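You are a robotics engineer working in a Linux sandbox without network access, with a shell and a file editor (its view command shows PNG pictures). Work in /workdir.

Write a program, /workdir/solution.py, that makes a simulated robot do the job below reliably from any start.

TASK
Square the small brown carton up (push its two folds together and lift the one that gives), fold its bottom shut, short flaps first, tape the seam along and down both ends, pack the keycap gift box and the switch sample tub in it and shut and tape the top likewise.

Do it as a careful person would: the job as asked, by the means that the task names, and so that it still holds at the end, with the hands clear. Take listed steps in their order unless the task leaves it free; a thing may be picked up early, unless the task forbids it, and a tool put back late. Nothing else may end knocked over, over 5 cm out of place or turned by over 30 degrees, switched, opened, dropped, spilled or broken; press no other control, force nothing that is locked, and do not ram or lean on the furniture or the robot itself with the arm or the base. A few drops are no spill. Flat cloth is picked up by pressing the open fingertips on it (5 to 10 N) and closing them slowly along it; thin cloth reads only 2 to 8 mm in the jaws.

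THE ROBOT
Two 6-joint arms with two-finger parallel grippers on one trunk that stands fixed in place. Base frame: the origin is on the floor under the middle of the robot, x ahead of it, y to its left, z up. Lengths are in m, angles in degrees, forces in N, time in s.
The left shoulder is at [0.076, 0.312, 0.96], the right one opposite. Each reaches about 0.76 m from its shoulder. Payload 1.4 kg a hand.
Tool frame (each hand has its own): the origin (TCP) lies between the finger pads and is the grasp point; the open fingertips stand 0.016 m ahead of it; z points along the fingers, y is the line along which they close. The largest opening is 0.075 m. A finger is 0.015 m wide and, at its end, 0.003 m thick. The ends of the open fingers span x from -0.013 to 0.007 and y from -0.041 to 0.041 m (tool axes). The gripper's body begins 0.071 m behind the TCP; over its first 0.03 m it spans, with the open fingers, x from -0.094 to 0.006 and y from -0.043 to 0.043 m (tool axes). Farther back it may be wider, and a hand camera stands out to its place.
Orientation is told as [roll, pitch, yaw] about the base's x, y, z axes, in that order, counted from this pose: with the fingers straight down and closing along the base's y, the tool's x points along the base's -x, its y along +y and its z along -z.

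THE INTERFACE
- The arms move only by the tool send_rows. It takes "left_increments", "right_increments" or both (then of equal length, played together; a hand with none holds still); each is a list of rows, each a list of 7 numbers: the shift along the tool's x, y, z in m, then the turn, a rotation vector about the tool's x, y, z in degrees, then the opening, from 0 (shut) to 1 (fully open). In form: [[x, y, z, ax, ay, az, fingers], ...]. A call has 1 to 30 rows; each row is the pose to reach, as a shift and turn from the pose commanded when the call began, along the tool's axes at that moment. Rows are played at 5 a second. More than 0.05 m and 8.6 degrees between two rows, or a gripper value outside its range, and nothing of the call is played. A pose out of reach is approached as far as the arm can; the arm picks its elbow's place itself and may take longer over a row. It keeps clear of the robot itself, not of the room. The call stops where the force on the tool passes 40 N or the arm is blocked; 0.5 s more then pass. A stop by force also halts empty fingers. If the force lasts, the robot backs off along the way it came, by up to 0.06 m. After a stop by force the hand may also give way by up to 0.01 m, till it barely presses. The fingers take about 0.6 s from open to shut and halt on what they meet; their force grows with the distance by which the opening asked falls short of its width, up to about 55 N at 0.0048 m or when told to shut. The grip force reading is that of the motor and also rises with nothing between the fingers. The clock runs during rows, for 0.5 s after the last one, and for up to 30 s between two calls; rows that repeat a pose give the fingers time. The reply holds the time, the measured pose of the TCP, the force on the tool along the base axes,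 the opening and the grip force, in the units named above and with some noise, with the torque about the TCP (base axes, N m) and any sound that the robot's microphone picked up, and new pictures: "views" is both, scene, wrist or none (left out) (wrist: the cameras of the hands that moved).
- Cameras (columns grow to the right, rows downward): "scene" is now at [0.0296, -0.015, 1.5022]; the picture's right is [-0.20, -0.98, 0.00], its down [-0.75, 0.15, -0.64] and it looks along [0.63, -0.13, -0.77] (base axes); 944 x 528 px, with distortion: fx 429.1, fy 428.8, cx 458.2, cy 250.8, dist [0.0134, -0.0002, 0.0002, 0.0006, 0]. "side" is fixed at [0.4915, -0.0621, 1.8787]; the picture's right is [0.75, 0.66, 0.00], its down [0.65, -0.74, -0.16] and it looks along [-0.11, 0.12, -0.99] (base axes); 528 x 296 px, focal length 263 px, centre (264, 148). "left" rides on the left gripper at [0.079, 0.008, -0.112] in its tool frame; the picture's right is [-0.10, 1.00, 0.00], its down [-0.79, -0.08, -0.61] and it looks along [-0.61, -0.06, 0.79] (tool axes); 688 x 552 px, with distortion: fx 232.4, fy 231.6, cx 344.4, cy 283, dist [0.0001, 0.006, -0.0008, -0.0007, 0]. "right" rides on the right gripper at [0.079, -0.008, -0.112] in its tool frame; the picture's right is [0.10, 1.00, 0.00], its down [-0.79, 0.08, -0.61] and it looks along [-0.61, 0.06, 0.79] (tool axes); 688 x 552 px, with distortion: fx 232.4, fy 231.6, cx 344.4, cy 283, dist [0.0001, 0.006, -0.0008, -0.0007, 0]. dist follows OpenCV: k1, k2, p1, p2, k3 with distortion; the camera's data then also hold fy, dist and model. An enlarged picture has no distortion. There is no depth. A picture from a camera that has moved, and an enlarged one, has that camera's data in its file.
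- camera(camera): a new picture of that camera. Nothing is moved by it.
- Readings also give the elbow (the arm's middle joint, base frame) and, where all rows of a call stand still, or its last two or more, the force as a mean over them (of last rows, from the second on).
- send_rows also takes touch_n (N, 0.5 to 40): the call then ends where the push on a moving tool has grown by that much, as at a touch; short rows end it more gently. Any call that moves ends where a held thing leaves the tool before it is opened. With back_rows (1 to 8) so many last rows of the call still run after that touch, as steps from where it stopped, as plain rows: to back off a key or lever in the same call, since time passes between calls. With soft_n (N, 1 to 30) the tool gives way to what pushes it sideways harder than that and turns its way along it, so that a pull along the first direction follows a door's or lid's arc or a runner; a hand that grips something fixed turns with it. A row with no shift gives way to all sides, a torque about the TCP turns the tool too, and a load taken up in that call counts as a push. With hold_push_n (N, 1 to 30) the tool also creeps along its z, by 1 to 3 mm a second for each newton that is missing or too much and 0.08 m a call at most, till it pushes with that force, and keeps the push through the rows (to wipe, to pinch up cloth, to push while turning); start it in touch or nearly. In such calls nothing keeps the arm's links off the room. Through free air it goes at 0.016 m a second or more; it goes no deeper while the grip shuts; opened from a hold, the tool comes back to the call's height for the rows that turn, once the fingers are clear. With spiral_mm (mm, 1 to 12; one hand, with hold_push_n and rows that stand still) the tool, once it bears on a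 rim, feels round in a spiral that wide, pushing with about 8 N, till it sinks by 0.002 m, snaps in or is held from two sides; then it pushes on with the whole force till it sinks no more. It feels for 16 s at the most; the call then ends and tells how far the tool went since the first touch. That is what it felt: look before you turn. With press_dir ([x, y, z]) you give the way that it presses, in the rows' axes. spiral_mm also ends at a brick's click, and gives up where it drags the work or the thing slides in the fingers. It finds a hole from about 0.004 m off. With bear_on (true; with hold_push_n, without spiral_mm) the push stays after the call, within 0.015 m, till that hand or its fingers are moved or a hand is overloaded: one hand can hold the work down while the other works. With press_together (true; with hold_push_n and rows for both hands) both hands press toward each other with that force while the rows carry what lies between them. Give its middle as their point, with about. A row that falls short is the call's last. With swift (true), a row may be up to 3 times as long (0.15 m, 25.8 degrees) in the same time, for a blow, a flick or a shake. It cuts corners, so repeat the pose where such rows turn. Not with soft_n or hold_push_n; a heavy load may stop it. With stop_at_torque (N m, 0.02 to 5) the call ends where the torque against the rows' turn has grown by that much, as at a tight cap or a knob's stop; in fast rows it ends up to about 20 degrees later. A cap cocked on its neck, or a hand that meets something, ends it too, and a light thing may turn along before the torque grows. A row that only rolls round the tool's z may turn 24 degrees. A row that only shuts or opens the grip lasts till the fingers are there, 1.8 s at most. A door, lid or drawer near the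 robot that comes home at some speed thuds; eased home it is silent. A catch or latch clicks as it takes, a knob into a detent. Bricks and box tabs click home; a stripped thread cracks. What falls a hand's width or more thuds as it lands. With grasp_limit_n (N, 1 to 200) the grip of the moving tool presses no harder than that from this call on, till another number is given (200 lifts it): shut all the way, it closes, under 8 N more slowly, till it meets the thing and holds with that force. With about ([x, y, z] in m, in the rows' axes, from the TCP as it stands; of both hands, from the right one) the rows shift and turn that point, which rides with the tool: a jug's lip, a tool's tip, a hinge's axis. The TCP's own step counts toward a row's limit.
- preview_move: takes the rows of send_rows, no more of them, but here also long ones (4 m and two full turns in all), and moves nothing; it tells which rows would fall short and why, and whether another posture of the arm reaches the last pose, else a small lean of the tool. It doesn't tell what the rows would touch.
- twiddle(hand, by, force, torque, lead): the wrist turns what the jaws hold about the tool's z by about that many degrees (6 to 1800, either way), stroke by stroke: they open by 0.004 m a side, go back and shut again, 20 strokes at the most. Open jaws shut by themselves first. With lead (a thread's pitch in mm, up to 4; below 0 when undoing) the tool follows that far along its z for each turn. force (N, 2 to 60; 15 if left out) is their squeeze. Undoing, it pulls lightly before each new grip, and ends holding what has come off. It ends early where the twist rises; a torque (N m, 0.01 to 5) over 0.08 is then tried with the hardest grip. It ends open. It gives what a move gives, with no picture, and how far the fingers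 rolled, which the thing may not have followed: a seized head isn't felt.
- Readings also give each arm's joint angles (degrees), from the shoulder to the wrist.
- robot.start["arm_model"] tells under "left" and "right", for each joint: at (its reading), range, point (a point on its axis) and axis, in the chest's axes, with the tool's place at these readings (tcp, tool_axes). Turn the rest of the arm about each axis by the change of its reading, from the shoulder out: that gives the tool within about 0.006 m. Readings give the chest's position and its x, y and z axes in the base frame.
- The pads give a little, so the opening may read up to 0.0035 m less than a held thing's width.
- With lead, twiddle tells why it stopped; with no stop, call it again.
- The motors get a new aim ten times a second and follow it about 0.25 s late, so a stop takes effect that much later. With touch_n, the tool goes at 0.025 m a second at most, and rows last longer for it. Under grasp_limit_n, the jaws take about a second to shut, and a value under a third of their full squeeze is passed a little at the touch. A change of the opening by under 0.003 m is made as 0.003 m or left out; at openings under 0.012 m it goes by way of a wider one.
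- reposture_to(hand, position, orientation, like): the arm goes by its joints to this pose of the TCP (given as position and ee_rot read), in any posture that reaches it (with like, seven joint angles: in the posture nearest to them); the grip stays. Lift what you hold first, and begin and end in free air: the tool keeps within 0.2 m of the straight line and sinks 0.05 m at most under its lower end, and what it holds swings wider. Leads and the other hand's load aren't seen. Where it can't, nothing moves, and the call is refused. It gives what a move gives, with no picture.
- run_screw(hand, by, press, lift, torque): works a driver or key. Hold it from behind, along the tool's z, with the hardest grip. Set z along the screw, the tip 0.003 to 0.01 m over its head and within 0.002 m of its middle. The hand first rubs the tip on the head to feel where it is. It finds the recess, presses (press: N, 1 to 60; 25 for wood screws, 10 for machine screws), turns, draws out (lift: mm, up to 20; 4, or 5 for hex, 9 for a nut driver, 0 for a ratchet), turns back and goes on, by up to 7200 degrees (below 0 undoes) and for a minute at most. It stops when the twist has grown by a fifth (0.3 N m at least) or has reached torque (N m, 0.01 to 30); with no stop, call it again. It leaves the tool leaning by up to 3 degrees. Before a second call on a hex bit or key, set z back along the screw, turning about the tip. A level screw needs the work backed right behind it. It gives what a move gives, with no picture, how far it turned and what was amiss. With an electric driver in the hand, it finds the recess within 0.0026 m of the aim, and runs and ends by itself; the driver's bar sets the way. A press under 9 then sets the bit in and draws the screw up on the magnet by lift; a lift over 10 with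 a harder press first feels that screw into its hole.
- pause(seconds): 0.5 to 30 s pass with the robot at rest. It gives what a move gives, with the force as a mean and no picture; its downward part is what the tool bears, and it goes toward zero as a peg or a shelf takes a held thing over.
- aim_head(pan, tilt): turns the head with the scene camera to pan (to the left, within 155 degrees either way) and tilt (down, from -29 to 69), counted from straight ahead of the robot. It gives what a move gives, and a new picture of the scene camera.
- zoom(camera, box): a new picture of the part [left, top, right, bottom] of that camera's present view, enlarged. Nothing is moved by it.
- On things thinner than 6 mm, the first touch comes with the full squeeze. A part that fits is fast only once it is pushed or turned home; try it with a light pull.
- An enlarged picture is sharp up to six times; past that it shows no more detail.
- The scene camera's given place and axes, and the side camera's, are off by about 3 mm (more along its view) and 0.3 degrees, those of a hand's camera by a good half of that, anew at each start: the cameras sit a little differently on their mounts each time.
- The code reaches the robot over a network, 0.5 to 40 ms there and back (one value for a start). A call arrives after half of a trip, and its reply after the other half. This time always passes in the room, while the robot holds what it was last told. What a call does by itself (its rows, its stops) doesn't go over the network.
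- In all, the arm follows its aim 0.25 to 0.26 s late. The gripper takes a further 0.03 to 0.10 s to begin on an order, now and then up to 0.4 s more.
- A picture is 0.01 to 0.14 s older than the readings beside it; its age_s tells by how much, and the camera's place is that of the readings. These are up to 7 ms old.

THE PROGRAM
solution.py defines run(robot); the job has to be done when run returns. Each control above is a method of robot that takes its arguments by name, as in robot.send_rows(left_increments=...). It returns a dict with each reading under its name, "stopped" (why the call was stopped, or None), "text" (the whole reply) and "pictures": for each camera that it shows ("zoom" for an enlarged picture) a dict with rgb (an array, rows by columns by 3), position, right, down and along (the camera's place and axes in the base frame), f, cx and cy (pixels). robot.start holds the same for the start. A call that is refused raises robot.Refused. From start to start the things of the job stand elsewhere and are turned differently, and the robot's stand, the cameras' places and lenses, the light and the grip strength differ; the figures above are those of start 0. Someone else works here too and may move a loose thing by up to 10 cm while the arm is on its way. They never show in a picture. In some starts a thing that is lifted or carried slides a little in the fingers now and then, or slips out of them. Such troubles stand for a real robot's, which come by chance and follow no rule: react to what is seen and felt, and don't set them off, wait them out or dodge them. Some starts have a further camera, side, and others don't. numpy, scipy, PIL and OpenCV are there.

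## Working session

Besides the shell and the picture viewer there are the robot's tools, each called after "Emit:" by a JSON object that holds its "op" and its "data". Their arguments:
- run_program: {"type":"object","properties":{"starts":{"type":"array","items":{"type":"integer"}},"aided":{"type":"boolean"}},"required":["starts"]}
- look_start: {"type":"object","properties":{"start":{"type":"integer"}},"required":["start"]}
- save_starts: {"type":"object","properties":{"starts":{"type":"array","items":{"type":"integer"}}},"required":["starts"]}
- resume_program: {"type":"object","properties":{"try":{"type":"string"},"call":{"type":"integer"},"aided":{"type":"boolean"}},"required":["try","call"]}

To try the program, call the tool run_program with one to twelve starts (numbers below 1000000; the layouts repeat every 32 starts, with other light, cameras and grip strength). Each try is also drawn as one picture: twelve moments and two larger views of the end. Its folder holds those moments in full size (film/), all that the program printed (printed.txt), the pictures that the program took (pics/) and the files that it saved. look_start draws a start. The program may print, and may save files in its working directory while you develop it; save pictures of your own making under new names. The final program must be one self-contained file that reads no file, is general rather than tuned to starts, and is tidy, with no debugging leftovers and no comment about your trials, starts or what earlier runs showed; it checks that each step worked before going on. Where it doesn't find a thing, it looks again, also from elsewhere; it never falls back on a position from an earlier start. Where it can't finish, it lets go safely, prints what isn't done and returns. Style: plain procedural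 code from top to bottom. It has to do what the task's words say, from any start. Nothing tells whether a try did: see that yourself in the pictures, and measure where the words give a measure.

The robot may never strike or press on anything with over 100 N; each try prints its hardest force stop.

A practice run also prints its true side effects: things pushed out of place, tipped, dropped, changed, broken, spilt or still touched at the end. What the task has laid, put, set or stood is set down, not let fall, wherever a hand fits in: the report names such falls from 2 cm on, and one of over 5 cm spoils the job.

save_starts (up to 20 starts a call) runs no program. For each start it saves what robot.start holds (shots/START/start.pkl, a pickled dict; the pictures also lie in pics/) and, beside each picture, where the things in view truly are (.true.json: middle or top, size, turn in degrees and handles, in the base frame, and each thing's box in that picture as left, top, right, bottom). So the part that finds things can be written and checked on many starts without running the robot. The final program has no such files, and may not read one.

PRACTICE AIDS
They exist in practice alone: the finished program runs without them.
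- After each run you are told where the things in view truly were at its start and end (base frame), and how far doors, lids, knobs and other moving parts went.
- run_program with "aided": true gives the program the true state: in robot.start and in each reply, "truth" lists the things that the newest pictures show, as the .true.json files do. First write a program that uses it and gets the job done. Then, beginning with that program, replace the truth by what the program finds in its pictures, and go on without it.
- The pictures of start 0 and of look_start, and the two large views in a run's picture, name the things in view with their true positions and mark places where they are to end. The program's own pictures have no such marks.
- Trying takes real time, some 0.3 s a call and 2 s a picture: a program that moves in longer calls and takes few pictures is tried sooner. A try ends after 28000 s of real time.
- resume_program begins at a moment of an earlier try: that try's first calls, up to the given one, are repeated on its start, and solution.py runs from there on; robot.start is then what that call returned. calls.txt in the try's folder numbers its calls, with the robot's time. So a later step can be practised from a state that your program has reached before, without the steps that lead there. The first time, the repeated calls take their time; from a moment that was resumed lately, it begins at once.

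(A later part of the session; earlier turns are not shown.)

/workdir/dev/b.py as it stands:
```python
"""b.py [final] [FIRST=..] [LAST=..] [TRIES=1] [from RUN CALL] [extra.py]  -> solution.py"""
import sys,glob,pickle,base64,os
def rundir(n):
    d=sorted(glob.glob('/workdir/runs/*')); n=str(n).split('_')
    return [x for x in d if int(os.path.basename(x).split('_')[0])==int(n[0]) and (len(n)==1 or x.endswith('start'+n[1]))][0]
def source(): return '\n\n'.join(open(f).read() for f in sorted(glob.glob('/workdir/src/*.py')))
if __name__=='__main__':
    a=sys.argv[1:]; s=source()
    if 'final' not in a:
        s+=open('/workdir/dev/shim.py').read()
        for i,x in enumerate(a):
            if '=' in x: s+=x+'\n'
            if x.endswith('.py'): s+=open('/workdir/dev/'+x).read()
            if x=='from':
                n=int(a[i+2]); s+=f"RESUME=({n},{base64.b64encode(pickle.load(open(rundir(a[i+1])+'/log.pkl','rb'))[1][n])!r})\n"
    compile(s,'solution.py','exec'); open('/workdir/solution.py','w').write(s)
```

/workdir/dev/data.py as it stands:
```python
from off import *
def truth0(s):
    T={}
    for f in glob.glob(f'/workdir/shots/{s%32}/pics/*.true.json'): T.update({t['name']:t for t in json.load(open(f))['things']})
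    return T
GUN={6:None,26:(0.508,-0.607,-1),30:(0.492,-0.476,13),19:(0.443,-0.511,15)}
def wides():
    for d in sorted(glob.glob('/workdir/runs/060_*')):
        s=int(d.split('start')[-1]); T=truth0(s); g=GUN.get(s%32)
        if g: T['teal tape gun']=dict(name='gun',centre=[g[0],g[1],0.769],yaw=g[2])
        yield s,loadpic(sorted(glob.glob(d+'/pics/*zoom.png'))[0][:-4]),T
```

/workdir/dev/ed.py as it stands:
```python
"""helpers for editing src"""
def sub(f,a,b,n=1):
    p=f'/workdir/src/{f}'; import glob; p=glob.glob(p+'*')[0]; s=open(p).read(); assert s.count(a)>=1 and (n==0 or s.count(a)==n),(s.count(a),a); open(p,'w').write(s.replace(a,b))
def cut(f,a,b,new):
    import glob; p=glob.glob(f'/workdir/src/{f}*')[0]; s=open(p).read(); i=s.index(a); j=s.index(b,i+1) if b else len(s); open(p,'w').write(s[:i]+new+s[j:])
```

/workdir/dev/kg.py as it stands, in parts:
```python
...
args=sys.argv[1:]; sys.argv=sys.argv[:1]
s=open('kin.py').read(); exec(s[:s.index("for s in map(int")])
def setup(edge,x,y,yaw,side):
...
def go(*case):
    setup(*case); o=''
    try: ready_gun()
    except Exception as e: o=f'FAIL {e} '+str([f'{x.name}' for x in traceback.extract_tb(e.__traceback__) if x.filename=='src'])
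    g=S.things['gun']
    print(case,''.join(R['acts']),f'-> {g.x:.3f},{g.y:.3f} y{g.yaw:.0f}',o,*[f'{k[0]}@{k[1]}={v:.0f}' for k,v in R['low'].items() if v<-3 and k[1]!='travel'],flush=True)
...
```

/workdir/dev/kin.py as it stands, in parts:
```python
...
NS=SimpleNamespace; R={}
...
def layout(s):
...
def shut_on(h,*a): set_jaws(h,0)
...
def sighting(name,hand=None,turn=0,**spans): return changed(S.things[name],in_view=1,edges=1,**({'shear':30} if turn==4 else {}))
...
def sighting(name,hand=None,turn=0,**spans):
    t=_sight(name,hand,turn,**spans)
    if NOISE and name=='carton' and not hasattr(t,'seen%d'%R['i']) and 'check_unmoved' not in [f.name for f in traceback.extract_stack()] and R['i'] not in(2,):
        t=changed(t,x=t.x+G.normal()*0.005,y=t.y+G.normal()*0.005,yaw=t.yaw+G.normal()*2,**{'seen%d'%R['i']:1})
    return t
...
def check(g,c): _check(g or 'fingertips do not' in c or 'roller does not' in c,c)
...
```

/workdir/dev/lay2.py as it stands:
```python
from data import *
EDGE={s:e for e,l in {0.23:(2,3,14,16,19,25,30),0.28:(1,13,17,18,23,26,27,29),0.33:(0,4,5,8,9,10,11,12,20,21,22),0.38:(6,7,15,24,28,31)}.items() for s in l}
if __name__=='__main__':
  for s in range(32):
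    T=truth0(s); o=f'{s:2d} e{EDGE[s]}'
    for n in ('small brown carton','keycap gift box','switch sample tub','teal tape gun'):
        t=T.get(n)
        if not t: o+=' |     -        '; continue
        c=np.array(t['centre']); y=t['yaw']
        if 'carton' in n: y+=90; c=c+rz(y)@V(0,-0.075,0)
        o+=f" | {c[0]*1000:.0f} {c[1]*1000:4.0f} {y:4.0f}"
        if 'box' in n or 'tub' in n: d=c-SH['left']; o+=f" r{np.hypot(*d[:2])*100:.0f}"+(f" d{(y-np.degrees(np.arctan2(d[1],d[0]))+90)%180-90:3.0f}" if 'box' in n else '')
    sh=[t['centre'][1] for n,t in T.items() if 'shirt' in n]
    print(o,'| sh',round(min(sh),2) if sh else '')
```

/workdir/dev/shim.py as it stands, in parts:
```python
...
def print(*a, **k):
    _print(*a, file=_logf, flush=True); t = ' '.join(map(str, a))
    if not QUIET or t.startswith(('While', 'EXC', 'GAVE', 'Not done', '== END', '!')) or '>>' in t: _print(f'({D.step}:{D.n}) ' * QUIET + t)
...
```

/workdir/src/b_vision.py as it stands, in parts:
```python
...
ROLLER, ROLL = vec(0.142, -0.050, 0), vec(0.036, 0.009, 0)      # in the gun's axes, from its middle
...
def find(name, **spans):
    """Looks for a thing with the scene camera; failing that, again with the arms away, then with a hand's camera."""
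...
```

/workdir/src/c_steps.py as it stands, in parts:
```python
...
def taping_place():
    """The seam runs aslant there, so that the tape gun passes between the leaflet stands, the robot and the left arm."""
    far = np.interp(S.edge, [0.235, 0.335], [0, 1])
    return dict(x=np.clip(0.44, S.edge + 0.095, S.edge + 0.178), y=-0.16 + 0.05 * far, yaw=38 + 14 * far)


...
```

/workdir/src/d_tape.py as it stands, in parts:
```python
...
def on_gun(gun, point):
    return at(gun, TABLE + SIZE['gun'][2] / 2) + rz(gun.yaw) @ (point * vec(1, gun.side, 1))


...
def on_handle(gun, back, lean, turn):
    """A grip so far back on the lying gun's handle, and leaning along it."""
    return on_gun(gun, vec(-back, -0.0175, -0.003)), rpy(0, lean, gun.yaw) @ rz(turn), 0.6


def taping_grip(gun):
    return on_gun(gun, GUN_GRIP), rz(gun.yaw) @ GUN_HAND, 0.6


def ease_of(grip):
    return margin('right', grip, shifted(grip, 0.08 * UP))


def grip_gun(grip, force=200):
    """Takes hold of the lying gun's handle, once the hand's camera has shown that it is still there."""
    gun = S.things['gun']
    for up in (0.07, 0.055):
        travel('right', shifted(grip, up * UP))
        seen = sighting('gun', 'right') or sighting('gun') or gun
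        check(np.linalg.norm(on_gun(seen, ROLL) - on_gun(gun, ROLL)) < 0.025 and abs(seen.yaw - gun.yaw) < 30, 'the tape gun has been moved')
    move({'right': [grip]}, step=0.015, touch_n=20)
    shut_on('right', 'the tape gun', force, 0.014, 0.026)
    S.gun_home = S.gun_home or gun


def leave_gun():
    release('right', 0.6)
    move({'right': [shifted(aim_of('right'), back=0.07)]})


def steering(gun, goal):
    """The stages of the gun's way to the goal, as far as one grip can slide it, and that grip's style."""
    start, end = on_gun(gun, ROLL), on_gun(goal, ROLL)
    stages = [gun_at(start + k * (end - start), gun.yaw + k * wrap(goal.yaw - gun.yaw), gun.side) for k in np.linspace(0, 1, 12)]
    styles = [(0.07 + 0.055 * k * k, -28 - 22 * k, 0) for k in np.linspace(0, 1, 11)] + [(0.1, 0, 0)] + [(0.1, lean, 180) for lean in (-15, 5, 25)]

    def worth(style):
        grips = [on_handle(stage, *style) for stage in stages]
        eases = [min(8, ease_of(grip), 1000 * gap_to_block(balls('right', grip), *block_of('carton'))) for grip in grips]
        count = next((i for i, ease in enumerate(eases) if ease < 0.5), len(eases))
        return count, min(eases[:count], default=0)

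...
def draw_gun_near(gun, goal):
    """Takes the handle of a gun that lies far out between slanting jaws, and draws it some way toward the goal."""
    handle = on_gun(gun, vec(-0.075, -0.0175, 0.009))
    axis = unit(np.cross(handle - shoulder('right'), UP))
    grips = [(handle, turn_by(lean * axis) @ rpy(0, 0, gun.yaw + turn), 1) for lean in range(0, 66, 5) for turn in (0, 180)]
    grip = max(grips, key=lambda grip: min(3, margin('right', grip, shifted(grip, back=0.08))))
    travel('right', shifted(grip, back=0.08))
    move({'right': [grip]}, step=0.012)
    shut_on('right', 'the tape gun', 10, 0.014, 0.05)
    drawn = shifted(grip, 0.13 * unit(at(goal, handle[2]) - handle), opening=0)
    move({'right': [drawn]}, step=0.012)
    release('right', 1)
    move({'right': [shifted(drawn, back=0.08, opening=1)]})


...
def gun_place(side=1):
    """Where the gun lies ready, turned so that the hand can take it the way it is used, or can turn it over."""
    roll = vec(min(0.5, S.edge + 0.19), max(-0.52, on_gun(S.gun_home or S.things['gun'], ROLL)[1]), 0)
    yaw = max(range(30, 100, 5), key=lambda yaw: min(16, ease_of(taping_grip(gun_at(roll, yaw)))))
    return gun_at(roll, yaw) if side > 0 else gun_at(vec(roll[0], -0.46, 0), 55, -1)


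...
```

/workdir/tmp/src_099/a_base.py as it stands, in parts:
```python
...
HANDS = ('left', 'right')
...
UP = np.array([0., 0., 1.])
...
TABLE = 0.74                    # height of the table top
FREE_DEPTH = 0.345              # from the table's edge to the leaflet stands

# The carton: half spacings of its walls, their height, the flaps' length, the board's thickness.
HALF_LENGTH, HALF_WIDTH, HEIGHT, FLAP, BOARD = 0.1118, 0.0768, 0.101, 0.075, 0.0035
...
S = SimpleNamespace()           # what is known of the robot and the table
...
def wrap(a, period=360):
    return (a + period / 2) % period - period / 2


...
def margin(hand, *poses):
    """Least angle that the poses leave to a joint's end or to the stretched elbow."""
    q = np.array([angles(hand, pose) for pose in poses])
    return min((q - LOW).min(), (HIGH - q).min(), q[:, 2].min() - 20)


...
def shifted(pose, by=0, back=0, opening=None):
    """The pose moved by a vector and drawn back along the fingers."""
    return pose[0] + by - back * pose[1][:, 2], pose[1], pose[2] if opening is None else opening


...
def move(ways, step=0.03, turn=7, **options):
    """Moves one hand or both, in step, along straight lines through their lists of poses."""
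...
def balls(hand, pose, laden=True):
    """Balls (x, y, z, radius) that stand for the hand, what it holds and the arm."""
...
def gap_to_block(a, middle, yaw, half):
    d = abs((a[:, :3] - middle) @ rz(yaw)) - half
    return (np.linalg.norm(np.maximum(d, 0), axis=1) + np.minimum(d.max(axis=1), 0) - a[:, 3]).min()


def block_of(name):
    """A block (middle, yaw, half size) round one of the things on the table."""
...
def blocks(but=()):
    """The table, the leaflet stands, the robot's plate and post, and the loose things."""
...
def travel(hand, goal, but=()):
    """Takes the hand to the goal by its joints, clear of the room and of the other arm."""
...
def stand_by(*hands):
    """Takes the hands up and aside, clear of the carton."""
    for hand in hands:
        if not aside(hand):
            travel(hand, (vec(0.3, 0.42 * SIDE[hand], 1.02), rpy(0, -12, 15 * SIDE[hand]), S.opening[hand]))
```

Emit:
{"op": "run_program", "data": {"starts": [112,113,114,115,116,117], "aided": true}}

```text
start 112: the program ran to its end; ended at 313 s after 177 calls; force stops 4, the hardest at 46 N; side effects: none; picture: runs/104_start112/film.png
truly, at the start (base frame, m): small brown carton middle [0.381, -0.238, 0.742], turned -84.0 degrees; keycap gift box middle [0.4, -0.067, 0.758], turned 170.0 degrees; small brown carton inside top [0.337, -0.242, 0.818], turned -84.0 degrees; switch sample tub middle [0.543, -0.009, 0.761], turned -24.0 degrees; folded green t-shirt middle [0.386, 0.415, 0.77], turned -89.0 degrees; folded green t-shirt middle [0.383, 0.405, 0.75], turned -91.0 degrees; small brown carton front bottom flap middle [0.293, -0.246, 0.742], turned to 0.0 degrees (shut 90.0, open 0.0); small brown carton left bottom flap middle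 [0.293, -0.211, 0.748], turned to 0.0 degrees (shut 90.0, open 0.0); small brown carton back bottom flap middle [0.307, -0.395, 0.751], turned to 0.0 degrees (shut 90.0, open 0.0); small brown carton left wall middle [0.378, -0.203, 0.748], turned to 2.0 degrees (shut 90.0, open 0.0); small brown carton back wall middle [0.396, -0.387, 0.751], turned to 178.0 degrees (shut 90.0, open 0.0); small brown carton left top flap middle [0.462, -0.194, 0.748], turned to 0.0 degrees (shut 90.0, open 0.0); small brown carton front top flap middle [0.47, -0.229, 0.742], turned to 0.0 degrees (shut 90.0, open 0.0); small brown carton back top flap middle [0.484, -0.378, 0.751], turned to 0.0 degrees (shut 90.0, open 0.0); mould leaflet middle [0.671, 0.26, 0.873], turned 90.0 degrees
truly, at the end (base frame, m): small brown carton middle [0.373, -0.21, 0.746], turned -85.0 degrees; keycap gift box middle [0.399, -0.06, 0.758], turned 177.0 degrees; small brown carton inside top [0.328, -0.216, 0.822], turned -85.0 degrees; switch sample tub middle [0.543, -0.009, 0.761], turned -24.0 degrees; teal tape gun middle [0.559, -0.388, 0.772], turned 100.0 degrees; macro pad leaflet middle [0.711, -0.316, 0.873], turned 96.0 degrees; small brown carton back top flap middle [0.475, -0.351, 0.749], turned to 0.4 degrees (shut 90.0, open 0.0); small brown carton right wall middle [0.39, -0.394, 0.742], turned to 2.0 degrees (shut 90.0, open 0.0); small brown carton back wall middle [0.387, -0.359, 0.749], turned to 178.0 degrees (shut 90.0, open 0.0); small brown carton right bottom flap middle [0.305, -0.402, 0.742], turned to 0.1 degrees (shut 90.0, open 0.0); folded green t-shirt middle [0.386, 0.415, 0.77], turned -89.0 degrees; small brown carton front top flap middle [0.461, -0.201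, 0.746], turned to 0.9 degrees (shut 90.0, open 0.0); small brown carton back bottom flap middle [0.298, -0.367, 0.749], turned to 0.1 degrees (shut 90.0, open 0.0); folded green t-shirt middle [0.383, 0.405, 0.75], turned -91.0 degrees; switch plate middle [0.856, -0.485, 0.755], turned 95.0 degrees; small brown carton left top flap middle [0.454, -0.167, 0.754], turned to -0.5 degrees (shut 90.0, open 0.0)
truly, parts that move: small brown carton front bottom flap turns from 90 (shut) to 0 (open) degrees: 0 at the start, 0 to 0 on the way, 0 at the end; small brown carton left bottom flap turns from 90 (shut) to 0 (open) degrees: 0 at the start, 0 to 0.1 on the way, 0.1 at the end; small brown carton back bottom flap turns from 90 (shut) to 0 (open) degrees: 0 at the start, 0 to 0.1 on the way, 0.1 at the end; small brown carton left wall turns from 90 (shut) to 0 (open) degrees: 2 at the start, 2 to 2 on the way, 2 at the end; small brown carton back wall turns from 90 (shut) to 0 (open) degrees: 178 at the start, 178 to 178 on the way, 178 at the end; small brown carton left top flap turns from 90 (shut) to 0 (open) degrees: 0 at the start, -0.5 to 0 on the way, -0.5 at the end; small brown carton front top flap turns from 90 (shut) to 0 (open) degrees: 0 at the start, 0 to 0.9 on the way, 0.9 at the end; small brown carton back top flap turns from 90 (shut) to 0 (open) degrees: 0 at the start, 0 to 0.5 on the way, 0.4 at the end
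9) ! draw_gun_near 0.556 -0.397 96.309 1.000
(0:81) While readying: a move was stopped (stopped in row 7 (right hand): the force on the tool passed its limit at 43 N (the readings are from after the stop); the commanded pose is now the measured one).
(0:82) [82] >> ['the right forearm leant on something, up to 9 N']
(0:83) [83] >> ['the right forearm leant on something, up to 10 N']
(0:89) ! draw_gun_near 0.559 -0.397 98.124 1.000
(0:90) While readying: a move was stopped (stopped in row 5 (right hand): the force on the tool passed its limit at 40 N (the readings are from after the stop); the commanded pose is now the measured one).
(0:97) ! draw_gun_near 0.559 -0.397 98.190 1.000
(0:99) While readying: a move was stopped (stopped in row 7 (right hand): the force on the tool passed its limit at 46 N (the readings are from after the stop); the commanded pose is now the measured one).
(0:100) [100] >> ['the right forearm leant on something, up to 18 N']
(0:101) [101] >> ['the right forearm leant on something, up to 9 N']
(0:107) ! draw_gun_near 0.559 -0.395 98.988 1.000
(0:108) [108] >> ['the right forearm leant on something, up to 9 N']
(0:109) While readying: a move was stopped (stopped in row 7 (right hand): the force on the tool passed its limit at 40 N (the readings are from after the stop); the commanded pose is now the measured one).
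(0:110) [110] >> ['the right forearm leant on something, up to 9 N']
(0:111) [111] >> ['the right forearm leant on something, up to 8 N']
(0:115) [115] >> ['right hand out of reach, approached as far as the arm can: row 3 (row 3: joint 4 at its end (1 is at the shoulder); short by 0.011 m and 0.0 degrees)']
(0:115) While letting go: the right hand fell short.
(0:116) ! recovered False
(0:117) While taking: the right hand cannot reach.
(0:119) While taking: the right hand cannot reach.
(0:121) While taking: the right hand cannot reach.
(0:123) While taking: the right hand cannot reach.
(0:125) ! draw_gun_near 0.559 -0.396 98.940 1.000
(0:128) While back: the right hand cannot reach.
(0:138) ! draw_gun_near 0.560 -0.396 98.940 1.000
(0:141) While back: the right hand cannot reach.
(0:151) ! draw_gun_near 0.560 -0.396 99.599 1.000
(0:154) While back: the right hand cannot reach.
(0:164) ! draw_gun_near 0.561 -0.395 99.788 1.000
(0:167) While back: the right hand cannot reach.
(0:176) ! again False False
(0:177) ! end  T 559,-388,772 y100 t5 0.4646487496412386 -0.6102143567670248 -2.6404083050860807
(1:177) == END [177] t313

start 113: the program ran to its end; ended at 547 s after 158 calls; force stops 0; side effects: parcel gun on the floor; picture: runs/104_start113/film.png
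truly, at the start (base frame, m): small brown carton middle [0.455, -0.125, 0.742], turned -90.0 degrees; keycap gift box middle [0.54, 0.149, 0.758], turned -149.0 degrees; small brown carton inside top [0.41, -0.125, 0.818], turned -90.0 degrees; switch sample tub middle [0.587, 0.027, 0.761], turned 156.0 degrees; small brown carton back bottom flap middle [0.366, -0.275, 0.751], turned to 0.0 degrees (shut 90.0, open 0.0); small brown carton front bottom flap middle [0.366, -0.125, 0.742], turned to 0.0 degrees (shut 90.0, open 0.0); small brown carton left bottom flap middle [0.37, -0.09, 0.748], turned to 0.0 degrees (shut 90.0, open 0.0); small brown carton back wall middle [0.455, -0.275, 0.751], turned to 178.0 degrees (shut 90.0, open 0.0); small brown carton left wall middle [0.455, -0.09, 0.748], turned to 2.0 degrees (shut 90.0, open 0.0); folded green t-shirt middle [0.436, 0.464, 0.77], turned -89.0 degrees; folded green t-shirt middle [0.433, 0.455, 0.75], turned -91.0 degrees; small brown carton back top flap middle [0.544, -0.275, 0.751], turned to 0.0 degrees (shut 90.0, open 0.0); small brown carton front top flap middle [0.544, -0.125, 0.742], turned to 0.0 degrees (shut 90.0, open 0.0); small brown carton left top flap middle [0.54, -0.09, 0.748], turned to 0.0 degrees (shut 90.0, open 0.0); macro pad leaflet middle [0.721, -0.25, 0.873], turned 90.0 degrees; teal tape gun middle [0.494, -0.541, 0.769], turned 10.0 degrees
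truly, at the end (base frame, m): small brown carton middle [0.455, -0.125, 0.742], turned -90.0 degrees; keycap gift box middle [0.54, 0.149, 0.758], turned -149.0 degrees; small brown carton inside top [0.41, -0.125, 0.818], turned -90.0 degrees; switch sample tub middle [0.587, 0.027, 0.761], turned 156.0 degrees; small brown carton right bottom flap middle [0.37, -0.31, 0.744], turned to -0.0 degrees (shut 90.0, open 0.0); small brown carton back bottom flap middle [0.366, -0.275, 0.751], turned to 0.0 degrees (shut 90.0, open 0.0); small brown carton back wall middle [0.455, -0.275, 0.751], turned to 178.0 degrees (shut 90.0, open 0.0); folded green t-shirt middle [0.436, 0.464, 0.77], turned -89.0 degrees; folded green t-shirt middle [0.433, 0.455, 0.75], turned -91.0 degrees; small brown carton back top flap middle [0.544, -0.275, 0.751], turned to 0.0 degrees (shut 90.0, open 0.0); small brown carton front bottom flap middle [0.366, -0.125, 0.742], turned to 0.0 degrees (shut 90.0, open 0.0); small brown carton left bottom flap middle [0.37, -0.09, 0.748], turned to 0.0 degrees (shut 90.0, open 0.0)
truly, parts that move: small brown carton back bottom flap turns from 90 (shut) to 0 (open) degrees: 0 at the start, 0 to 0 on the way, 0 at the end; small brown carton front bottom flap turns from 90 (shut) to 0 (open) degrees: 0 at the start, 0 to 0 on the way, 0 at the end; small brown carton left bottom flap turns from 90 (shut) to 0 (open) degrees: 0 at the start, 0 to 0 on the way, 0 at the end; small brown carton back wall turns from 90 (shut) to 0 (open) degrees: 178 at the start, 178 to 178 on the way, 178 at the end; small brown carton left wall turns from 90 (shut) to 0 (open) degrees: 2 at the start, 2 to 2 on the way, 2 at the end; small brown carton back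 top flap turns from 90 (shut) to 0 (open) degrees: 0 at the start, 0 to 0 on the way, 0 at the end; small brown carton front top flap turns from 90 (shut) to 0 (open) degrees: 0 at the start, 0 to 0 on the way, 0 at the end; small brown carton left top flap turns from 90 (shut) to 0 (open) degrees: 0 at the start, 0 to 0 on the way, 0 at the end
(0:61) ! drop at 9 of 33 [ 0.5  -0.54  1.01]
(0:79) While readying: the gun is not to be seen.
(0:86) While readying: the gun is not to be seen.
(0:93) While readying: the gun is not to be seen.
(0:100) While readying: the gun is not to be seen.
(0:101) ! recovered False
(0:107) While taking: the gun is not to be seen.
(0:114) While taking: the gun is not to be seen.
(0:121) While taking: the gun is not to be seen.
(0:128) While taking: the gun is not to be seen.
(0:135) While back: the gun is not to be seen.
(0:142) While back: the gun is not to be seen.
(0:149) While back: the gun is not to be seen.
(0:156) While back: the gun is not to be seen.
(0:157) ! again False False
(0:158) ! end  0.49566600088172763 -0.5410459366070606 9.441836738934532
(1:158) == END [158] t547

start 114: the program ran to its end; ended at 518 s after 159 calls; force stops 0; side effects: parcel gun on the floor; picture: runs/104_start114/film.png
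truly, at the start (base frame, m): small brown carton middle [0.476, -0.118, 0.742], turned -89.0 degrees; keycap gift box middle [0.51, 0.196, 0.758], turned -162.0 degrees; small brown carton inside top [0.431, -0.119, 0.818], turned -89.0 degrees; switch sample tub middle [0.338, 0.175, 0.761], turned 173.0 degrees; folded green t-shirt middle [0.436, 0.514, 0.77], turned -89.0 degrees; small brown carton front bottom flap middle [0.387, -0.119, 0.742], turned to 0.0 degrees (shut 90.0, open 0.0); folded green t-shirt middle [0.433, 0.505, 0.75], turned -91.0 degrees; small brown carton left bottom flap middle [0.39, -0.084, 0.748], turned to 0.0 degrees (shut 90.0, open 0.0); small brown carton back bottom flap middle [0.389, -0.269, 0.751], turned to 0.0 degrees (shut 90.0, open 0.0); small brown carton left wall middle [0.475, -0.083, 0.748], turned to 2.0 degrees (shut 90.0, open 0.0); small brown carton back wall middle [0.478, -0.268, 0.751], turned to 178.0 degrees (shut 90.0, open 0.0); small brown carton front top flap middle [0.565, -0.117, 0.742], turned to 0.0 degrees (shut 90.0, open 0.0); small brown carton left top flap middle [0.56, -0.082, 0.748], turned to 0.0 degrees (shut 90.0, open 0.0); small brown carton back top flap middle [0.567, -0.267, 0.751], turned to 0.0 degrees (shut 90.0, open 0.0); macro pad leaflet middle [0.721, -0.2, 0.873], turned 90.0 degrees; green t-shirt middle [0.504, 0.85, 0.742], its own corners (two of the hem, then the upper outer ends) [[0.322, 0.715, 0.742], [0.322, 0.984, 0.745], [0.592, 1.059, 0.743], [0.592, 0.641, 0.743]], the middle of its top edge [0.665, 0.85, 0.742], 100% lying open
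truly, at the end (base frame, m): small brown carton middle [0.476, -0.118, 0.742], turned -89.0 degrees; keycap gift box middle [0.51, 0.196, 0.758], turned -162.0 degrees; small brown carton inside top [0.431, -0.119, 0.818], turned -89.0 degrees; switch sample tub middle [0.338, 0.175, 0.761], turned 173.0 degrees; small brown carton right bottom flap middle [0.393, -0.304, 0.744], turned to -0.0 degrees (shut 90.0, open 0.0); small brown carton back bottom flap middle [0.389, -0.269, 0.751], turned to 0.0 degrees (shut 90.0, open 0.0); small brown carton back wall middle [0.478, -0.268, 0.751], turned to 178.0 degrees (shut 90.0, open 0.0); folded green t-shirt middle [0.436, 0.514, 0.77], turned -89.0 degrees; folded green t-shirt middle [0.433, 0.505, 0.75], turned -91.0 degrees; small brown carton back top flap middle [0.567, -0.267, 0.751], turned to 0.0 degrees (shut 90.0, open 0.0); small brown carton front bottom flap middle [0.387, -0.119, 0.742], turned to 0.0 degrees (shut 90.0, open 0.0); small brown carton left bottom flap middle [0.39, -0.084, 0.748], turned to 0.0 degrees (shut 90.0, open 0.0)
truly, parts that move: small brown carton front bottom flap turns from 90 (shut) to 0 (open) degrees: 0 at the start, 0 to 0 on the way, 0 at the end; small brown carton left bottom flap turns from 90 (shut) to 0 (open) degrees: 0 at the start, 0 to 0 on the way, 0 at the end; small brown carton back bottom flap turns from 90 (shut) to 0 (open) degrees: 0 at the start, 0 to 0 on the way, 0 at the end; small brown carton left wall turns from 90 (shut) to 0 (open) degrees: 2 at the start, 2 to 2 on the way, 2 at the end; small brown carton back wall turns from 90 (shut) to 0 (open) degrees: 178 at the start, 178 to 178 on the way, 178 at the end; small brown carton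 front top flap turns from 90 (shut) to 0 (open) degrees: 0 at the start, 0 to 0 on the way, 0 at the end; small brown carton left top flap turns from 90 (shut) to 0 (open) degrees: 0 at the start, 0 to 0 on the way, 0 at the end; small brown carton back top flap turns from 90 (shut) to 0 (open) degrees: 0 at the start, 0 to 0 on the way, 0 at the end
(0:62) ! drop at 8 of 33 [ 0.49 -0.53  0.99]
(0:80) While readying: the gun is not to be seen.
(0:87) While readying: the gun is not to be seen.
(0:94) While readying: the gun is not to be seen.
(0:101) While readying: the gun is not to be seen.
(0:102) ! recovered False
(0:108) While taking: the gun is not to be seen.
(0:115) While taking: the gun is not to be seen.
(0:122) While taking: the gun is not to be seen.
(0:129) While taking: the gun is not to be seen.
(0:136) While back: the gun is not to be seen.
(0:143) While back: the gun is not to be seen.
(0:150) While back: the gun is not to be seen.
(0:157) While back: the gun is not to be seen.
(0:158) ! again False False
(0:159) ! end  0.5543716146277823 -0.4975529861128642 2.650213960437332
(1:159) == END [159] t518

start 115: the program ran to its end; ended at 536 s after 159 calls; force stops 0; side effects: none; picture: runs/104_start115/film.png
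truly, at the start (base frame, m): small brown carton middle [0.435, -0.097, 0.742], turned -88.0 degrees; keycap gift box middle [0.432, 0.155, 0.758], turned 126.0 degrees; small brown carton inside top [0.39, -0.099, 0.818], turned -88.0 degrees; switch sample tub middle [0.293, 0.189, 0.761], turned 29.0 degrees; folded green t-shirt middle [0.386, 0.514, 0.77], turned -89.0 degrees; folded green t-shirt middle [0.383, 0.505, 0.75], turned -91.0 degrees; teal tape gun middle [0.443, -0.511, 0.769], turned 15.0 degrees; small brown carton right bottom flap middle [0.358, -0.286, 0.744], turned to -0.0 degrees (shut 90.0, open 0.0); small brown carton back bottom flap middle [0.352, -0.251, 0.751], turned to 0.0 degrees (shut 90.0, open 0.0); small brown carton right wall middle [0.443, -0.282, 0.744], turned to 2.0 degrees (shut 90.0, open 0.0); small brown carton back wall middle [0.441, -0.247, 0.751], turned to 178.0 degrees (shut 90.0, open 0.0); small brown carton back top flap middle [0.53, -0.243, 0.751], turned to 0.0 degrees (shut 90.0, open 0.0)
truly, at the end (base frame, m): small brown carton middle [0.43, -0.091, 0.742], turned -86.0 degrees; keycap gift box middle [0.432, 0.155, 0.758], turned 126.0 degrees; small brown carton inside top [0.385, -0.094, 0.819], turned -86.0 degrees; switch sample tub middle [0.293, 0.189, 0.761], turned 29.0 degrees; small brown carton right bottom flap middle [0.358, -0.281, 0.745], turned to 0.2 degrees (shut 90.0, open 0.0); small brown carton back bottom flap middle [0.351, -0.246, 0.751], turned to 0.2 degrees (shut 90.0, open 0.0); teal tape gun middle [0.544, -0.482, 0.789], turned 103.0 degrees; folded green t-shirt middle [0.386, 0.514, 0.77], turned -89.0 degrees; folded green t-shirt middle [0.383, 0.505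, 0.75], turned -91.0 degrees; small brown carton back wall middle [0.44, -0.241, 0.751], turned to 178.0 degrees (shut 90.0, open 0.0); small brown carton back top flap middle [0.529, -0.235, 0.751], turned to 0.2 degrees (shut 90.0, open 0.0); small brown carton front bottom flap middle [0.341, -0.097, 0.742], turned to -0.0 degrees (shut 90.0, open 0.0)
truly, parts that move: small brown carton right bottom flap turns from 90 (shut) to 0 (open) degrees: -0 at the start, -0 to 0.2 on the way, 0.2 at the end; small brown carton back bottom flap turns from 90 (shut) to 0 (open) degrees: 0 at the start, 0 to 0.2 on the way, 0.2 at the end; small brown carton right wall turns from 90 (shut) to 0 (open) degrees: 2 at the start, 2 to 2 on the way, 2 at the end; small brown carton back wall turns from 90 (shut) to 0 (open) degrees: 178 at the start, 178 to 178 on the way, 178 at the end; small brown carton back top flap turns from 90 (shut) to 0 (open) degrees: 0 at the start, 0 to 0.2 on the way, 0.2 at the end; small brown carton left bottom flap turns from 90 (shut) to 0 (open) degrees: 0 at the start, 0 to 0 on the way, 0 at the end; small brown carton left wall turns from 90 (shut) to 0 (open) degrees: 2 at the start, 2 to 2 on the way, 2 at the end; small brown carton front bottom flap turns from 90 (shut) to 0 (open) degrees: 0 at the start, 0 to 0 on the way, -0 at the end
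(0:61) ! drop at 30 of 33 [ 0.48 -0.26  1.21]
(0:80) While readying: the gun is not to be seen.
(0:87) While readying: the gun is not to be seen.
(0:94) While readying: the gun is not to be seen.
(0:101) While readying: the gun is not to be seen.
(0:102) ! recovered False
(0:108) While taking: the gun is not to be seen.
(0:115) While taking: the gun is not to be seen.
(0:122) While taking: the gun is not to be seen.
(0:129) While taking: the gun is not to be seen.
(0:136) While back: the gun is not to be seen.
(0:143) While back: the gun is not to be seen.
(0:150) While back: the gun is not to be seen.
(0:157) While back: the gun is not to be seen.
(0:158) ! again False False
(0:159) ! end  T 544,-482,789 y103 t90 0.4466097909474532 -0.5102605198906212 14.413153006771957
(1:159) == END [159] t536

start 116: the program ran to its end; ended at 516 s after 158 calls; force stops 0; side effects: none; picture: runs/104_start116/film.png
truly, at the start (base frame, m): small brown carton middle [0.505, -0.125, 0.742], turned -90.0 degrees; keycap gift box middle [0.416, 0.146, 0.758], turned 9.0 degrees; small brown carton inside top [0.46, -0.125, 0.818], turned -90.0 degrees; switch sample tub middle [0.59, 0.04, 0.761], turned 36.0 degrees; small brown carton front bottom flap middle [0.416, -0.125, 0.742], turned to 0.0 degrees (shut 90.0, open 0.0); small brown carton left bottom flap middle [0.42, -0.09, 0.748], turned to 0.0 degrees (shut 90.0, open 0.0); small brown carton back bottom flap middle [0.416, -0.275, 0.751], turned to 0.0 degrees (shut 90.0, open 0.0); folded green t-shirt middle [0.486, 0.464, 0.77], turned -89.0 degrees; folded green t-shirt middle [0.483, 0.455, 0.75], turned -91.0 degrees; small brown carton left wall middle [0.505, -0.09, 0.748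], turned to 2.0 degrees (shut 90.0, open 0.0); small brown carton back wall middle [0.505, -0.275, 0.751], turned to 178.0 degrees (shut 90.0, open 0.0); small brown carton left top flap middle [0.59, -0.09, 0.748], turned to 0.0 degrees (shut 90.0, open 0.0); small brown carton front top flap middle [0.594, -0.125, 0.742], turned to 0.0 degrees (shut 90.0, open 0.0); small brown carton back top flap middle [0.594, -0.275, 0.751], turned to 0.0 degrees (shut 90.0, open 0.0)
truly, at the end (base frame, m): small brown carton middle [0.505, -0.125, 0.746], turned -90.0 degrees; keycap gift box middle [0.416, 0.146, 0.758], turned 9.0 degrees; small brown carton inside top [0.46, -0.128, 0.822], turned -90.0 degrees; switch sample tub middle [0.59, 0.04, 0.761], turned 36.0 degrees; small brown carton right bottom flap middle [0.42, -0.31, 0.742], turned to 0.2 degrees (shut 90.0, open 0.0); small brown carton back bottom flap middle [0.416, -0.275, 0.749], turned to 0.1 degrees (shut 90.0, open 0.0); small brown carton back wall middle [0.505, -0.275, 0.749], turned to 178.0 degrees (shut 90.0, open 0.0); teal tape gun middle [0.571, -0.352, 0.775], turned 109.0 degrees; small brown carton front bottom flap middle [0.416, -0.125, 0.746], turned to 0.4 degrees (shut 90.0, open 0.0); small brown carton back top flap middle [0.594, -0.275, 0.749], turned to 0.4 degrees (shut 90.0, open 0.0); folded green t-shirt middle [0.486, 0.464, 0.77], turned -89.0 degrees; folded green t-shirt middle [0.483, 0.455, 0.75], turned -91.0 degrees; small brown carton left bottom flap middle [0.42, -0.09, 0.754], turned to -0.7 degrees (shut 90.0, open 0.0)
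truly, parts that move: small brown carton front bottom flap turns from 90 (shut) to 0 (open) degrees: 0 at the start, 0 to 0.4 on the way, 0.4 at the end; small brown carton left bottom flap turns from 90 (shut) to 0 (open) degrees: 0 at the start, -0.7 to 0 on the way, -0.7 at the end; small brown carton back bottom flap turns from 90 (shut) to 0 (open) degrees: 0 at the start, 0 to 0.1 on the way, 0.1 at the end; small brown carton left wall turns from 90 (shut) to 0 (open) degrees: 2 at the start, 2 to 2 on the way, 2 at the end; small brown carton back wall turns from 90 (shut) to 0 (open) degrees: 178 at the start, 178 to 178 on the way, 178 at the end; small brown carton left top flap turns from 90 (shut) to 0 (open) degrees: 0 at the start, 0 to 0 on the way, 0 at the end; small brown carton front top flap turns from 90 (shut) to 0 (open) degrees: 0 at the start, 0 to 0.3 on the way, 0.3 at the end; small brown carton back top flap turns from 90 (shut) to 0 (open) degrees: 0 at the start, 0 to 0.4 on the way, 0.4 at the end
(0:61) ! drop at 18 of 33 [ 0.57 -0.37  1.08]
(0:79) While readying: the gun is not to be seen.
(0:86) While readying: the gun is not to be seen.
(0:93) While readying: the gun is not to be seen.
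(0:100) While readying: the gun is not to be seen.
(0:101) ! recovered False
(0:107) While taking: the gun is not to be seen.
(0:114) While taking: the gun is not to be seen.
(0:121) While taking: the gun is not to be seen.
(0:128) While taking: the gun is not to be seen.
(0:135) While back: the gun is not to be seen.
(0:142) While back: the gun is not to be seen.
(0:149) While back: the gun is not to be seen.
(0:156) While back: the gun is not to be seen.
(0:157) ! again False False
(0:158) ! end  T 571,-352,775 y109 t173 0.5439370023266772 -0.5439407275500193 9.603836073196453
(1:158) == END [158] t516

start 117: the program ran to its end; ended at 78 s after 45 calls; force stops 0; side effects: none; picture: runs/104_start117/film.png
truly, at the start (base frame, m): small brown carton middle [0.51, -0.128, 0.742], turned -102.0 degrees; keycap gift box middle [0.541, 0.07, 0.758], turned -154.0 degrees; small brown carton inside top [0.466, -0.119, 0.818], turned -102.0 degrees; switch sample tub middle [0.407, 0.069, 0.761], turned -164.0 degrees; small brown carton back bottom flap middle [0.391, -0.255, 0.751], turned to 0.0 degrees (shut 90.0, open 0.0); small brown carton front bottom flap middle [0.423, -0.109, 0.742], turned to 0.0 degrees (shut 90.0, open 0.0); folded green t-shirt middle [0.486, 0.414, 0.77], turned -89.0 degrees; small brown carton left bottom flap middle [0.435, -0.076, 0.748], turned to 0.0 degrees (shut 90.0, open 0.0); folded green t-shirt middle [0.483, 0.405, 0.75], turned -91.0 degrees; small brown carton back wall middle [0.477, -0.275, 0.751], turned to 178.0 degrees (shut 90.0, open 0.0); small brown carton left wall middle [0.517, -0.094, 0.748], turned to 2.0 degrees (shut 90.0, open 0.0); small brown carton back top flap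 middle [0.564, -0.294, 0.751], turned to 0.0 degrees (shut 90.0, open 0.0); small brown carton front top flap middle [0.597, -0.147, 0.742], turned to 0.0 degrees (shut 90.0, open 0.0); small brown carton left top flap middle [0.6, -0.112, 0.748], turned to 0.0 degrees (shut 90.0, open 0.0)
truly, at the end (base frame, m): keycap gift box middle [0.541, 0.07, 0.758], turned -154.0 degrees; small brown carton inside top [0.466, -0.119, 0.818], turned -102.0 degrees; switch sample tub middle [0.407, 0.069, 0.761], turned -164.0 degrees; teal tape gun middle [0.58, -0.606, 0.769], turned 4.0 degrees; small brown carton right top flap middle [0.553, -0.327, 0.744], turned to -0.0 degrees (shut 90.0, open 0.0); small brown carton right wall middle [0.47, -0.309, 0.744], turned to 2.0 degrees (shut 90.0, open 0.0); small brown carton back top flap middle [0.564, -0.294, 0.751], turned to 0.0 degrees (shut 90.0, open 0.0); small brown carton back wall middle [0.477, -0.275, 0.751], turned to 178.0 degrees (shut 90.0, open 0.0); small brown carton right bottom flap middle [0.387, -0.29, 0.744], turned to -0.0 degrees (shut 90.0, open 0.0); small brown carton back bottom flap middle [0.391, -0.255, 0.751], turned to 0.0 degrees (shut 90.0, open 0.0); macro pad leaflet middle [0.771, -0.3, 0.873], turned 90.0 degrees
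truly, parts that move: small brown carton back bottom flap turns from 90 (shut) to 0 (open) degrees: 0 at the start, 0 to 0 on the way, 0 at the end; small brown carton front bottom flap turns from 90 (shut) to 0 (open) degrees: 0 at the start, 0 to 0 on the way, 0 at the end; small brown carton left bottom flap turns from 90 (shut) to 0 (open) degrees: 0 at the start, 0 to 0 on the way, 0 at the end; small brown carton back wall turns from 90 (shut) to 0 (open) degrees: 178 at the start, 178 to 178 on the way, 178 at the end; small brown carton left wall turns from 90 (shut) to 0 (open) degrees: 2 at the start, 2 to 2 on the way, 2 at the end; small brown carton back top flap turns from 90 (shut) to 0 (open) degrees: 0 at the start, 0 to 0 on the way, 0 at the end; small brown carton front top flap turns from 90 (shut) to 0 (open) degrees: 0 at the start, 0 to 0 on the way, 0 at the end; small brown carton left top flap turns from 90 (shut) to 0 (open) degrees: 0 at the start, 0 to 0 on the way, 0 at the end
(0:45) EXC Trouble('the tape gun has been moved') ['BODY:1926', 'ready_gun:1489', 'bring_gun:1475', '<lambda>:1940', 'grip_gun:1398', 'check:38']
```

```bash
cd /workdir/dev; tail -12 ../runs/104_start117/log.txt; cat slips.py; python3 slips.py 2>&1 | tail -30
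```

```text
[4] carton 495,-207 y-12 v1.00 e.58 c.94
[4] gift box 540,65 y26 v1.00 e.86 c.71 T 541,70,758 y-154
[4] tub 406,64 y0 v1.01 e.92 c.98 T 407,69,761 y-164
[4] gun 583,-610 y4 v1.00 e.91 c.83
[39] carton 495,-207 y-12 v1.00 e.57 c.91 T 494,-201,742 y-12 Kw=178 lw=2
left [ -0.8   0.3   0.1  -2.9  -1.5   1.7 -11.9  -2.2   1.3   1.3   1.9  -2.3   0.5  -0.4] 0.61
right [ 0.8  0.2  0.6 -1.4  2.1 -0.2 -0.3 -3.5  3.   0.6  0.3 -1.  -0.2 -0.2] 0.67
[40] gun 582,-611 y4 v1.00 e.84 c.87
[41] gun 582,-611 y4 v1.00 e.83 c.87
[43] w gun 574,-617 y4 v.69 e.71 c.83 T 580,-606,769 y4
[45] w gun 558,-617 y4 v.46 e.73 c.74 T 580,-606,769 y4
EXC Trouble('the tape gun has been moved') ['BODY:1926', 'ready_gun:1489', 'bring_gun:1475', '<lambda>:1940', 'grip_gun:1398', 'check:38']
"""slips.py: all calls where a held thing left the hand"""
import sys,glob,pickle,numpy as np
from b import source
exec(compile(source(),'src','exec'))
n=0
for d in sorted(glob.glob('../runs/0[789]*')+glob.glob('../runs/1*')):
    try: L,St=pickle.load(open(d+'/log.pkl','rb'))
    except Exception: continue
    C=[l for l in L if l[1]!='fit']; n+= len(C)>300 and C[0][0]<5
    for i,l in enumerate(C):
        r=l[3]
        if r.get('stopped') and 'force on the tool' not in r['stopped'] or 'thud' in str(r.get('heard')):
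            h='right' if 'right_increments' in l[2] else 'left'
            after=[t for m in C[i:i+40] for t in m[3].get('truth') or [] if 'gun' in t['name']]
            print(d[8:],l[0],[w for w in l[5] if w not in('send','move')][-2:],h,len(l[2].get(h+'_increments',[])),str(r.get('stopped'))[:70],r.get('heard'),np.round(r[h+'_position'],2),[(t['centre'],t['yaw'],t['tilt']) for t in after[-1:]] if h=='right' else '')
print(n)
081_start29 46 ['make_room', 'pick_up'] left 4 stopped in row 4 (left hand): the held thing left the tool; the comman None [0.44 0.09 0.82] 
081_start3 235 ['lay_gun_down', 'travel'] right 30 stopped in row 14 (right hand): the held thing left the tool; the comm snap, thud [ 0.51 -0.3   1.08] [([0.458, -0.446, 0.767], 125.0, 176)]
081_start6 219 ['shut_and_tape', 'take_gun'] right 7 stopped in row 7 (right hand): the held thing left the tool; the comma None [ 0.46 -0.63  0.85] [([0.495, -0.629, 0.769], 48.0, 0)]
099_start101 239 ['tape_seam', 'travel'] right 30 stopped in row 17 (right hand): the held thing left the tool; the comm thud [ 0.55 -0.42  1.05] [([0.691, -0.403, 0.771], 110.0, 3)]
099_start108 49 ['put_down', 'travel'] left 19 stopped in row 19 (left hand): the held thing left the tool; the comma None [0.4  0.26 0.82] 
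099_start108 415 ['pack', 'pick_up'] left 4 stopped in row 4 (left hand): the held thing left the tool; the comman None [0.4  0.26 0.82] 
103_start101 257 ['release', 'set_jaws'] right 1 None thud, thud [ 0.29 -0.43  1.01] []
104_start112 63 ['BODY', 'travel'] right 25 None thud [ 0.52 -0.34  1.12] [([0.557, -0.389, 0.772], 99.0, 5)]
104_start113 62 ['BODY', 'travel'] right 13 None thud, thud [ 0.51 -0.51  1.03] []
104_start114 64 ['BODY', 'set_jaws'] right 1 None thud [ 0.5  -0.5   1.01] []
104_start115 63 ['BODY', 'travel'] right 4 None thud, thud [ 0.51 -0.27  1.15] [([0.544, -0.482, 0.789], 103.0, 90)]
43
```

```bash
cd /workdir/dev; cat > e_.py <<'E'
from ed import *
cut('d','def ease_of','def leave_gun','''def ease_of(grip):
    """The least of the joints' margin (degrees) and the arm's distance (mm) from the carton and the stands, at a grip on the lying gun."""
    arm = balls('right', grip)
    room = min(gap_to_block(arm[arm[:, 1] + arm[:, 3] > STANDS_END], *block) for block in blocks(['gun'])[1:])
    return min(margin('right', grip, shifted(grip, 0.08 * UP)), 1000 * room)


def grip_gun(grip, force=200):
    """Takes hold of the lying gun's handle, once the hand's camera has shown that it is still there."""
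    gun = S.things['gun']

    def in_place(seen, shift, turn):
        return np.linalg.norm(on_gun(seen, ROLL) - on_gun(gun, ROLL)) < shift and abs(wrap(seen.yaw - gun.yaw)) < turn

    for up in (0.07, 0.055):
        travel('right', shifted(grip, up * UP))
        if not in_place(sighting('gun', 'right') or sighting('gun') or gun, 0.025, 20):
            stand_by('right')
            check(in_place(find('gun'), 0.012, 5), 'the tape gun has been moved')
            travel('right', shifted(grip, 0.055 * UP))
            break
    move({'right': [grip]}, step=0.015, touch_n=20)
    shut_on('right', 'the tape gun', force, 0.014, 0.026)
    S.gun_home = S.gun_home or gun


''')
sub('d','''        grips = [on_handle(stage, *style) for stage in stages]
        eases = [min(8, ease_of(grip), 1000 * gap_to_block(balls('right', grip), *block_of('carton'))) for grip in grips]
''','''        eases = [min(8, ease_of(on_handle(stage, *style))) for stage in stages]
''')
sub('d','''    grip = max(grips, key=lambda grip: min(3, margin('right', grip, shifted(grip, back=0.08))))
    travel('right', shifted(grip, back=0.08))
    move({'right': [grip]}, step=0.012)
''','''    grip = max(grips, key=lambda grip: min(5, ease_of(grip)))
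    check(ease_of(grip) > 0, 'the tape gun lies out of reach')
    travel('right', shifted(grip, back=0.08))
    move({'right': [grip]}, step=0.012, touch_n=20)
''')
sub('a',"FREE_DEPTH = 0.345              # from the table's edge to the leaflet stands\n","FREE_DEPTH = 0.345              # from the table's edge to the leaflet stands\nSTANDS_END = -0.42              # no stand reaches farther to the right\n")
E
python3 e_.py; python3 kg.py; grep -h -o "macro pad leaflet[^;]*" -r ../runs/*/ --include=*.txt | head -3; cat > t1.py <<'E'
from data import truth0
from lay2 import EDGE
for s in range(32):
    T=truth0(s); print(s,EDGE[s],[(n,t['centre'],t.get('size')) for n,t in T.items() if 'leaflet' in n or 'stand' in n or 'plate' in n])
E
python3 t1.py | cut -c1-200 | head -14
```

```text
(0.33, 0.692, -0.409, 110, 1) DDg -> 0.476,-0.548 y35  roomr2b14/37@draw_gun_near=-8 roomr1b14/37@draw_gun_near=-19
(0.23, 0.461, -0.443, 125, -1) gTgg -> 0.398,-0.546 y30 
macro pad leaflet [0.671, -0.15, 0.873] None None None
0 0.33 []
1 0.28 [('mould leaflet', [0.721, 0.36, 0.873], [0.42, 0.193, 0.265])]
2 0.23 [('macro pad leaflet', [0.671, -0.15, 0.873], [0.42, 0.193, 0.265])]
3 0.23 []
4 0.33 []
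5 0.33 []
6 0.38 []
7 0.38 []
8 0.33 []
9 0.33 []
10 0.33 []
11 0.33 []
12 0.33 [('mould leaflet', [0.771, 0.26, 0.873], [0.42, 0.193, 0.265])]
13 0.28 []
```

```bash
cd /workdir/dev; cat > e_.py <<'E'
from ed import *
sub('a',"STANDS_END = -0.42              # no stand reaches farther to the right\n","")
cut('d','def ease_of','def grip_gun','''def ease_of(grip):
    """The least of the joints' margin (degrees) and of the arm's distance (mm) from the carton and the stands' upper parts."""
    arm = balls('right', grip)
    return min(margin('right', grip, shifted(grip, 0.08 * UP)), *(1000 * gap_to_block(arm, *block) for block in blocks(['gun'])[3:]))


''')
E
python3 e_.py; python3 kg.py; python3 - <<'E'
import sys; sys.argv=['kg.py']
from kg import *
go(.23,.556,-.397,96,1); go(.33,.571,-.352,109,-1); go(.23,.544,-.482,103,1)
E
(python3 kg.py rand 1 20 > ../tmp/k1.txt & python3 kg.py rand 2 20 > ../tmp/k2.txt; wait); cat ../tmp/k1.txt ../tmp/k2.txt | grep FAIL | cut -c1-200
cat > t1.py <<'E'
import sys
sys.argv=sys.argv[:1]
s=open('kin.py').read(); exec(s[:s.index("for s in map(int")])
for s in range(32):
    S.things,S.edge,S.gun_home=layout(s),EDGE[s]+0.005,None; S.error={h:np.zeros(14) for h in HANDS};S.load={h:[] for h in HANDS}
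    S.things={'carton':NS(**taping_place(),lying=False,sealed=False,shear=90,far=0,near=0,left=92,right=92),'gun':S.things['gun']}
    g=S.things['gun']; p=gun_place(); st,style=steering(g,p); print(s,f'{p.x:.3f},{p.y:.3f} y{p.yaw} e{ease_of(taping_grip(p)):.0f} n{len(st)}',np.round(style,3),end=' | ' if s%2==0 else '\n')
E
python3 t1.py
```

```text
(0.33, 0.692, -0.409, 110, 1) DDg -> 0.476,-0.548 y35  roomr2b14/37@draw_gun_near=-8 roomr1b14/37@draw_gun_near=-19
(0.23, 0.461, -0.443, 125, -1) gTgg -> 0.398,-0.546 y30 
(0.23, 0.556, -0.397, 96, 1) D -> 0.556,-0.397 y96 FAIL the right hand cannot reach ['ready_gun', 'bring_gun', 'draw_gun_near', 'move', 'send', 'check'] reachr@draw_gun_near=-5 roomr1b4/37@draw_gun_near=-31
(0.33, 0.571, -0.352, 109, -1) gTgg -> 0.476,-0.548 y35 
(0.23, 0.544, -0.482, 103, 1) Dg -> 0.398,-0.546 y30  roomr1b14/37@draw_gun_near=-31 roomr1b19/37@draw_gun_near=-8
0 0.478,-0.468 y40 e18 n12 [  0.07 -28.     0.  ] | 1 0.448,-0.537 y30 e17 n12 [  0.07 -28.     0.  ]
2 0.401,-0.454 y35 e20 n12 [  0.07 -28.     0.  ] | 3 0.398,-0.476 y30 e17 n12 [  0.07 -28.     0.  ]
4 0.478,-0.457 y40 e17 n12 [  0.07 -28.     0.  ] | 5 0.476,-0.548 y35 e21 n12 [  0.07 -28.     0.  ]
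6 0.476,-0.548 y35 e21 n12 [  0.07 -28.     0.  ] | 7 0.476,-0.532 y35 e19 n12 [  0.07 -28.     0.  ]
8 0.476,-0.548 y35 e21 n12 [  0.07 -28.     0.  ] | 9 0.476,-0.548 y35 e21 n12 [  0.07 -28.     0.  ]
10 0.481,-0.439 y45 e20 n12 [  0.07 -28.     0.  ] | 11 0.478,-0.477 y40 e19 n12 [  0.07 -28.     0.  ]
12 0.476,-0.548 y35 e21 n12 [  0.07 -28.     0.  ] | 13 0.448,-0.546 y30 e18 n12 [  0.07 -28.     0.  ]
14 0.398,-0.546 y30 e24 n12 [  0.07 -28.     0.  ] | 15 0.476,-0.548 y35 e21 n12 [  0.07 -28.     0.  ]
16 0.398,-0.546 y30 e24 n12 [  0.07 -28.     0.  ] | 17 0.448,-0.546 y30 e18 n12 [  0.07 -28.     0.  ]
18 0.451,-0.523 y35 e21 n12 [  0.07 -28.     0.  ] | 19 0.398,-0.519 y30 e21 n12 [  0.07 -28.     0.  ]
20 0.476,-0.545 y35 e20 n12 [  0.07 -28.     0.  ] | 21 0.476,-0.548 y35 e21 n12 [  0.07 -28.     0.  ]
22 0.476,-0.548 y35 e21 n12 [  0.07 -28.     0.  ] | 23 0.456,-0.408 y45 e18 n12 [  0.07 -28.     0.  ]
24 0.476,-0.548 y35 e21 n12 [  0.105 -45.6     0.   ] | 25 0.398,-0.546 y30 e24 n12 [  0.07 -28.     0.  ]
26 0.448,-0.546 y30 e18 n12 [  0.07 -28.     0.  ] | 27 0.453,-0.473 y40 e21 n12 [  0.07 -28.     0.  ]
28 0.476,-0.504 y35 e17 n12 [  0.07 -28.     0.  ] | 29 0.448,-0.546 y30 e18 n12 [  0.07 -28.     0.  ]
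30 0.398,-0.472 y30 e17 n12 [  0.07 -28.     0.  ] | 31 0.476,-0.548 y35 e21 n12 [  0.097 -43.4     0.   ]
```

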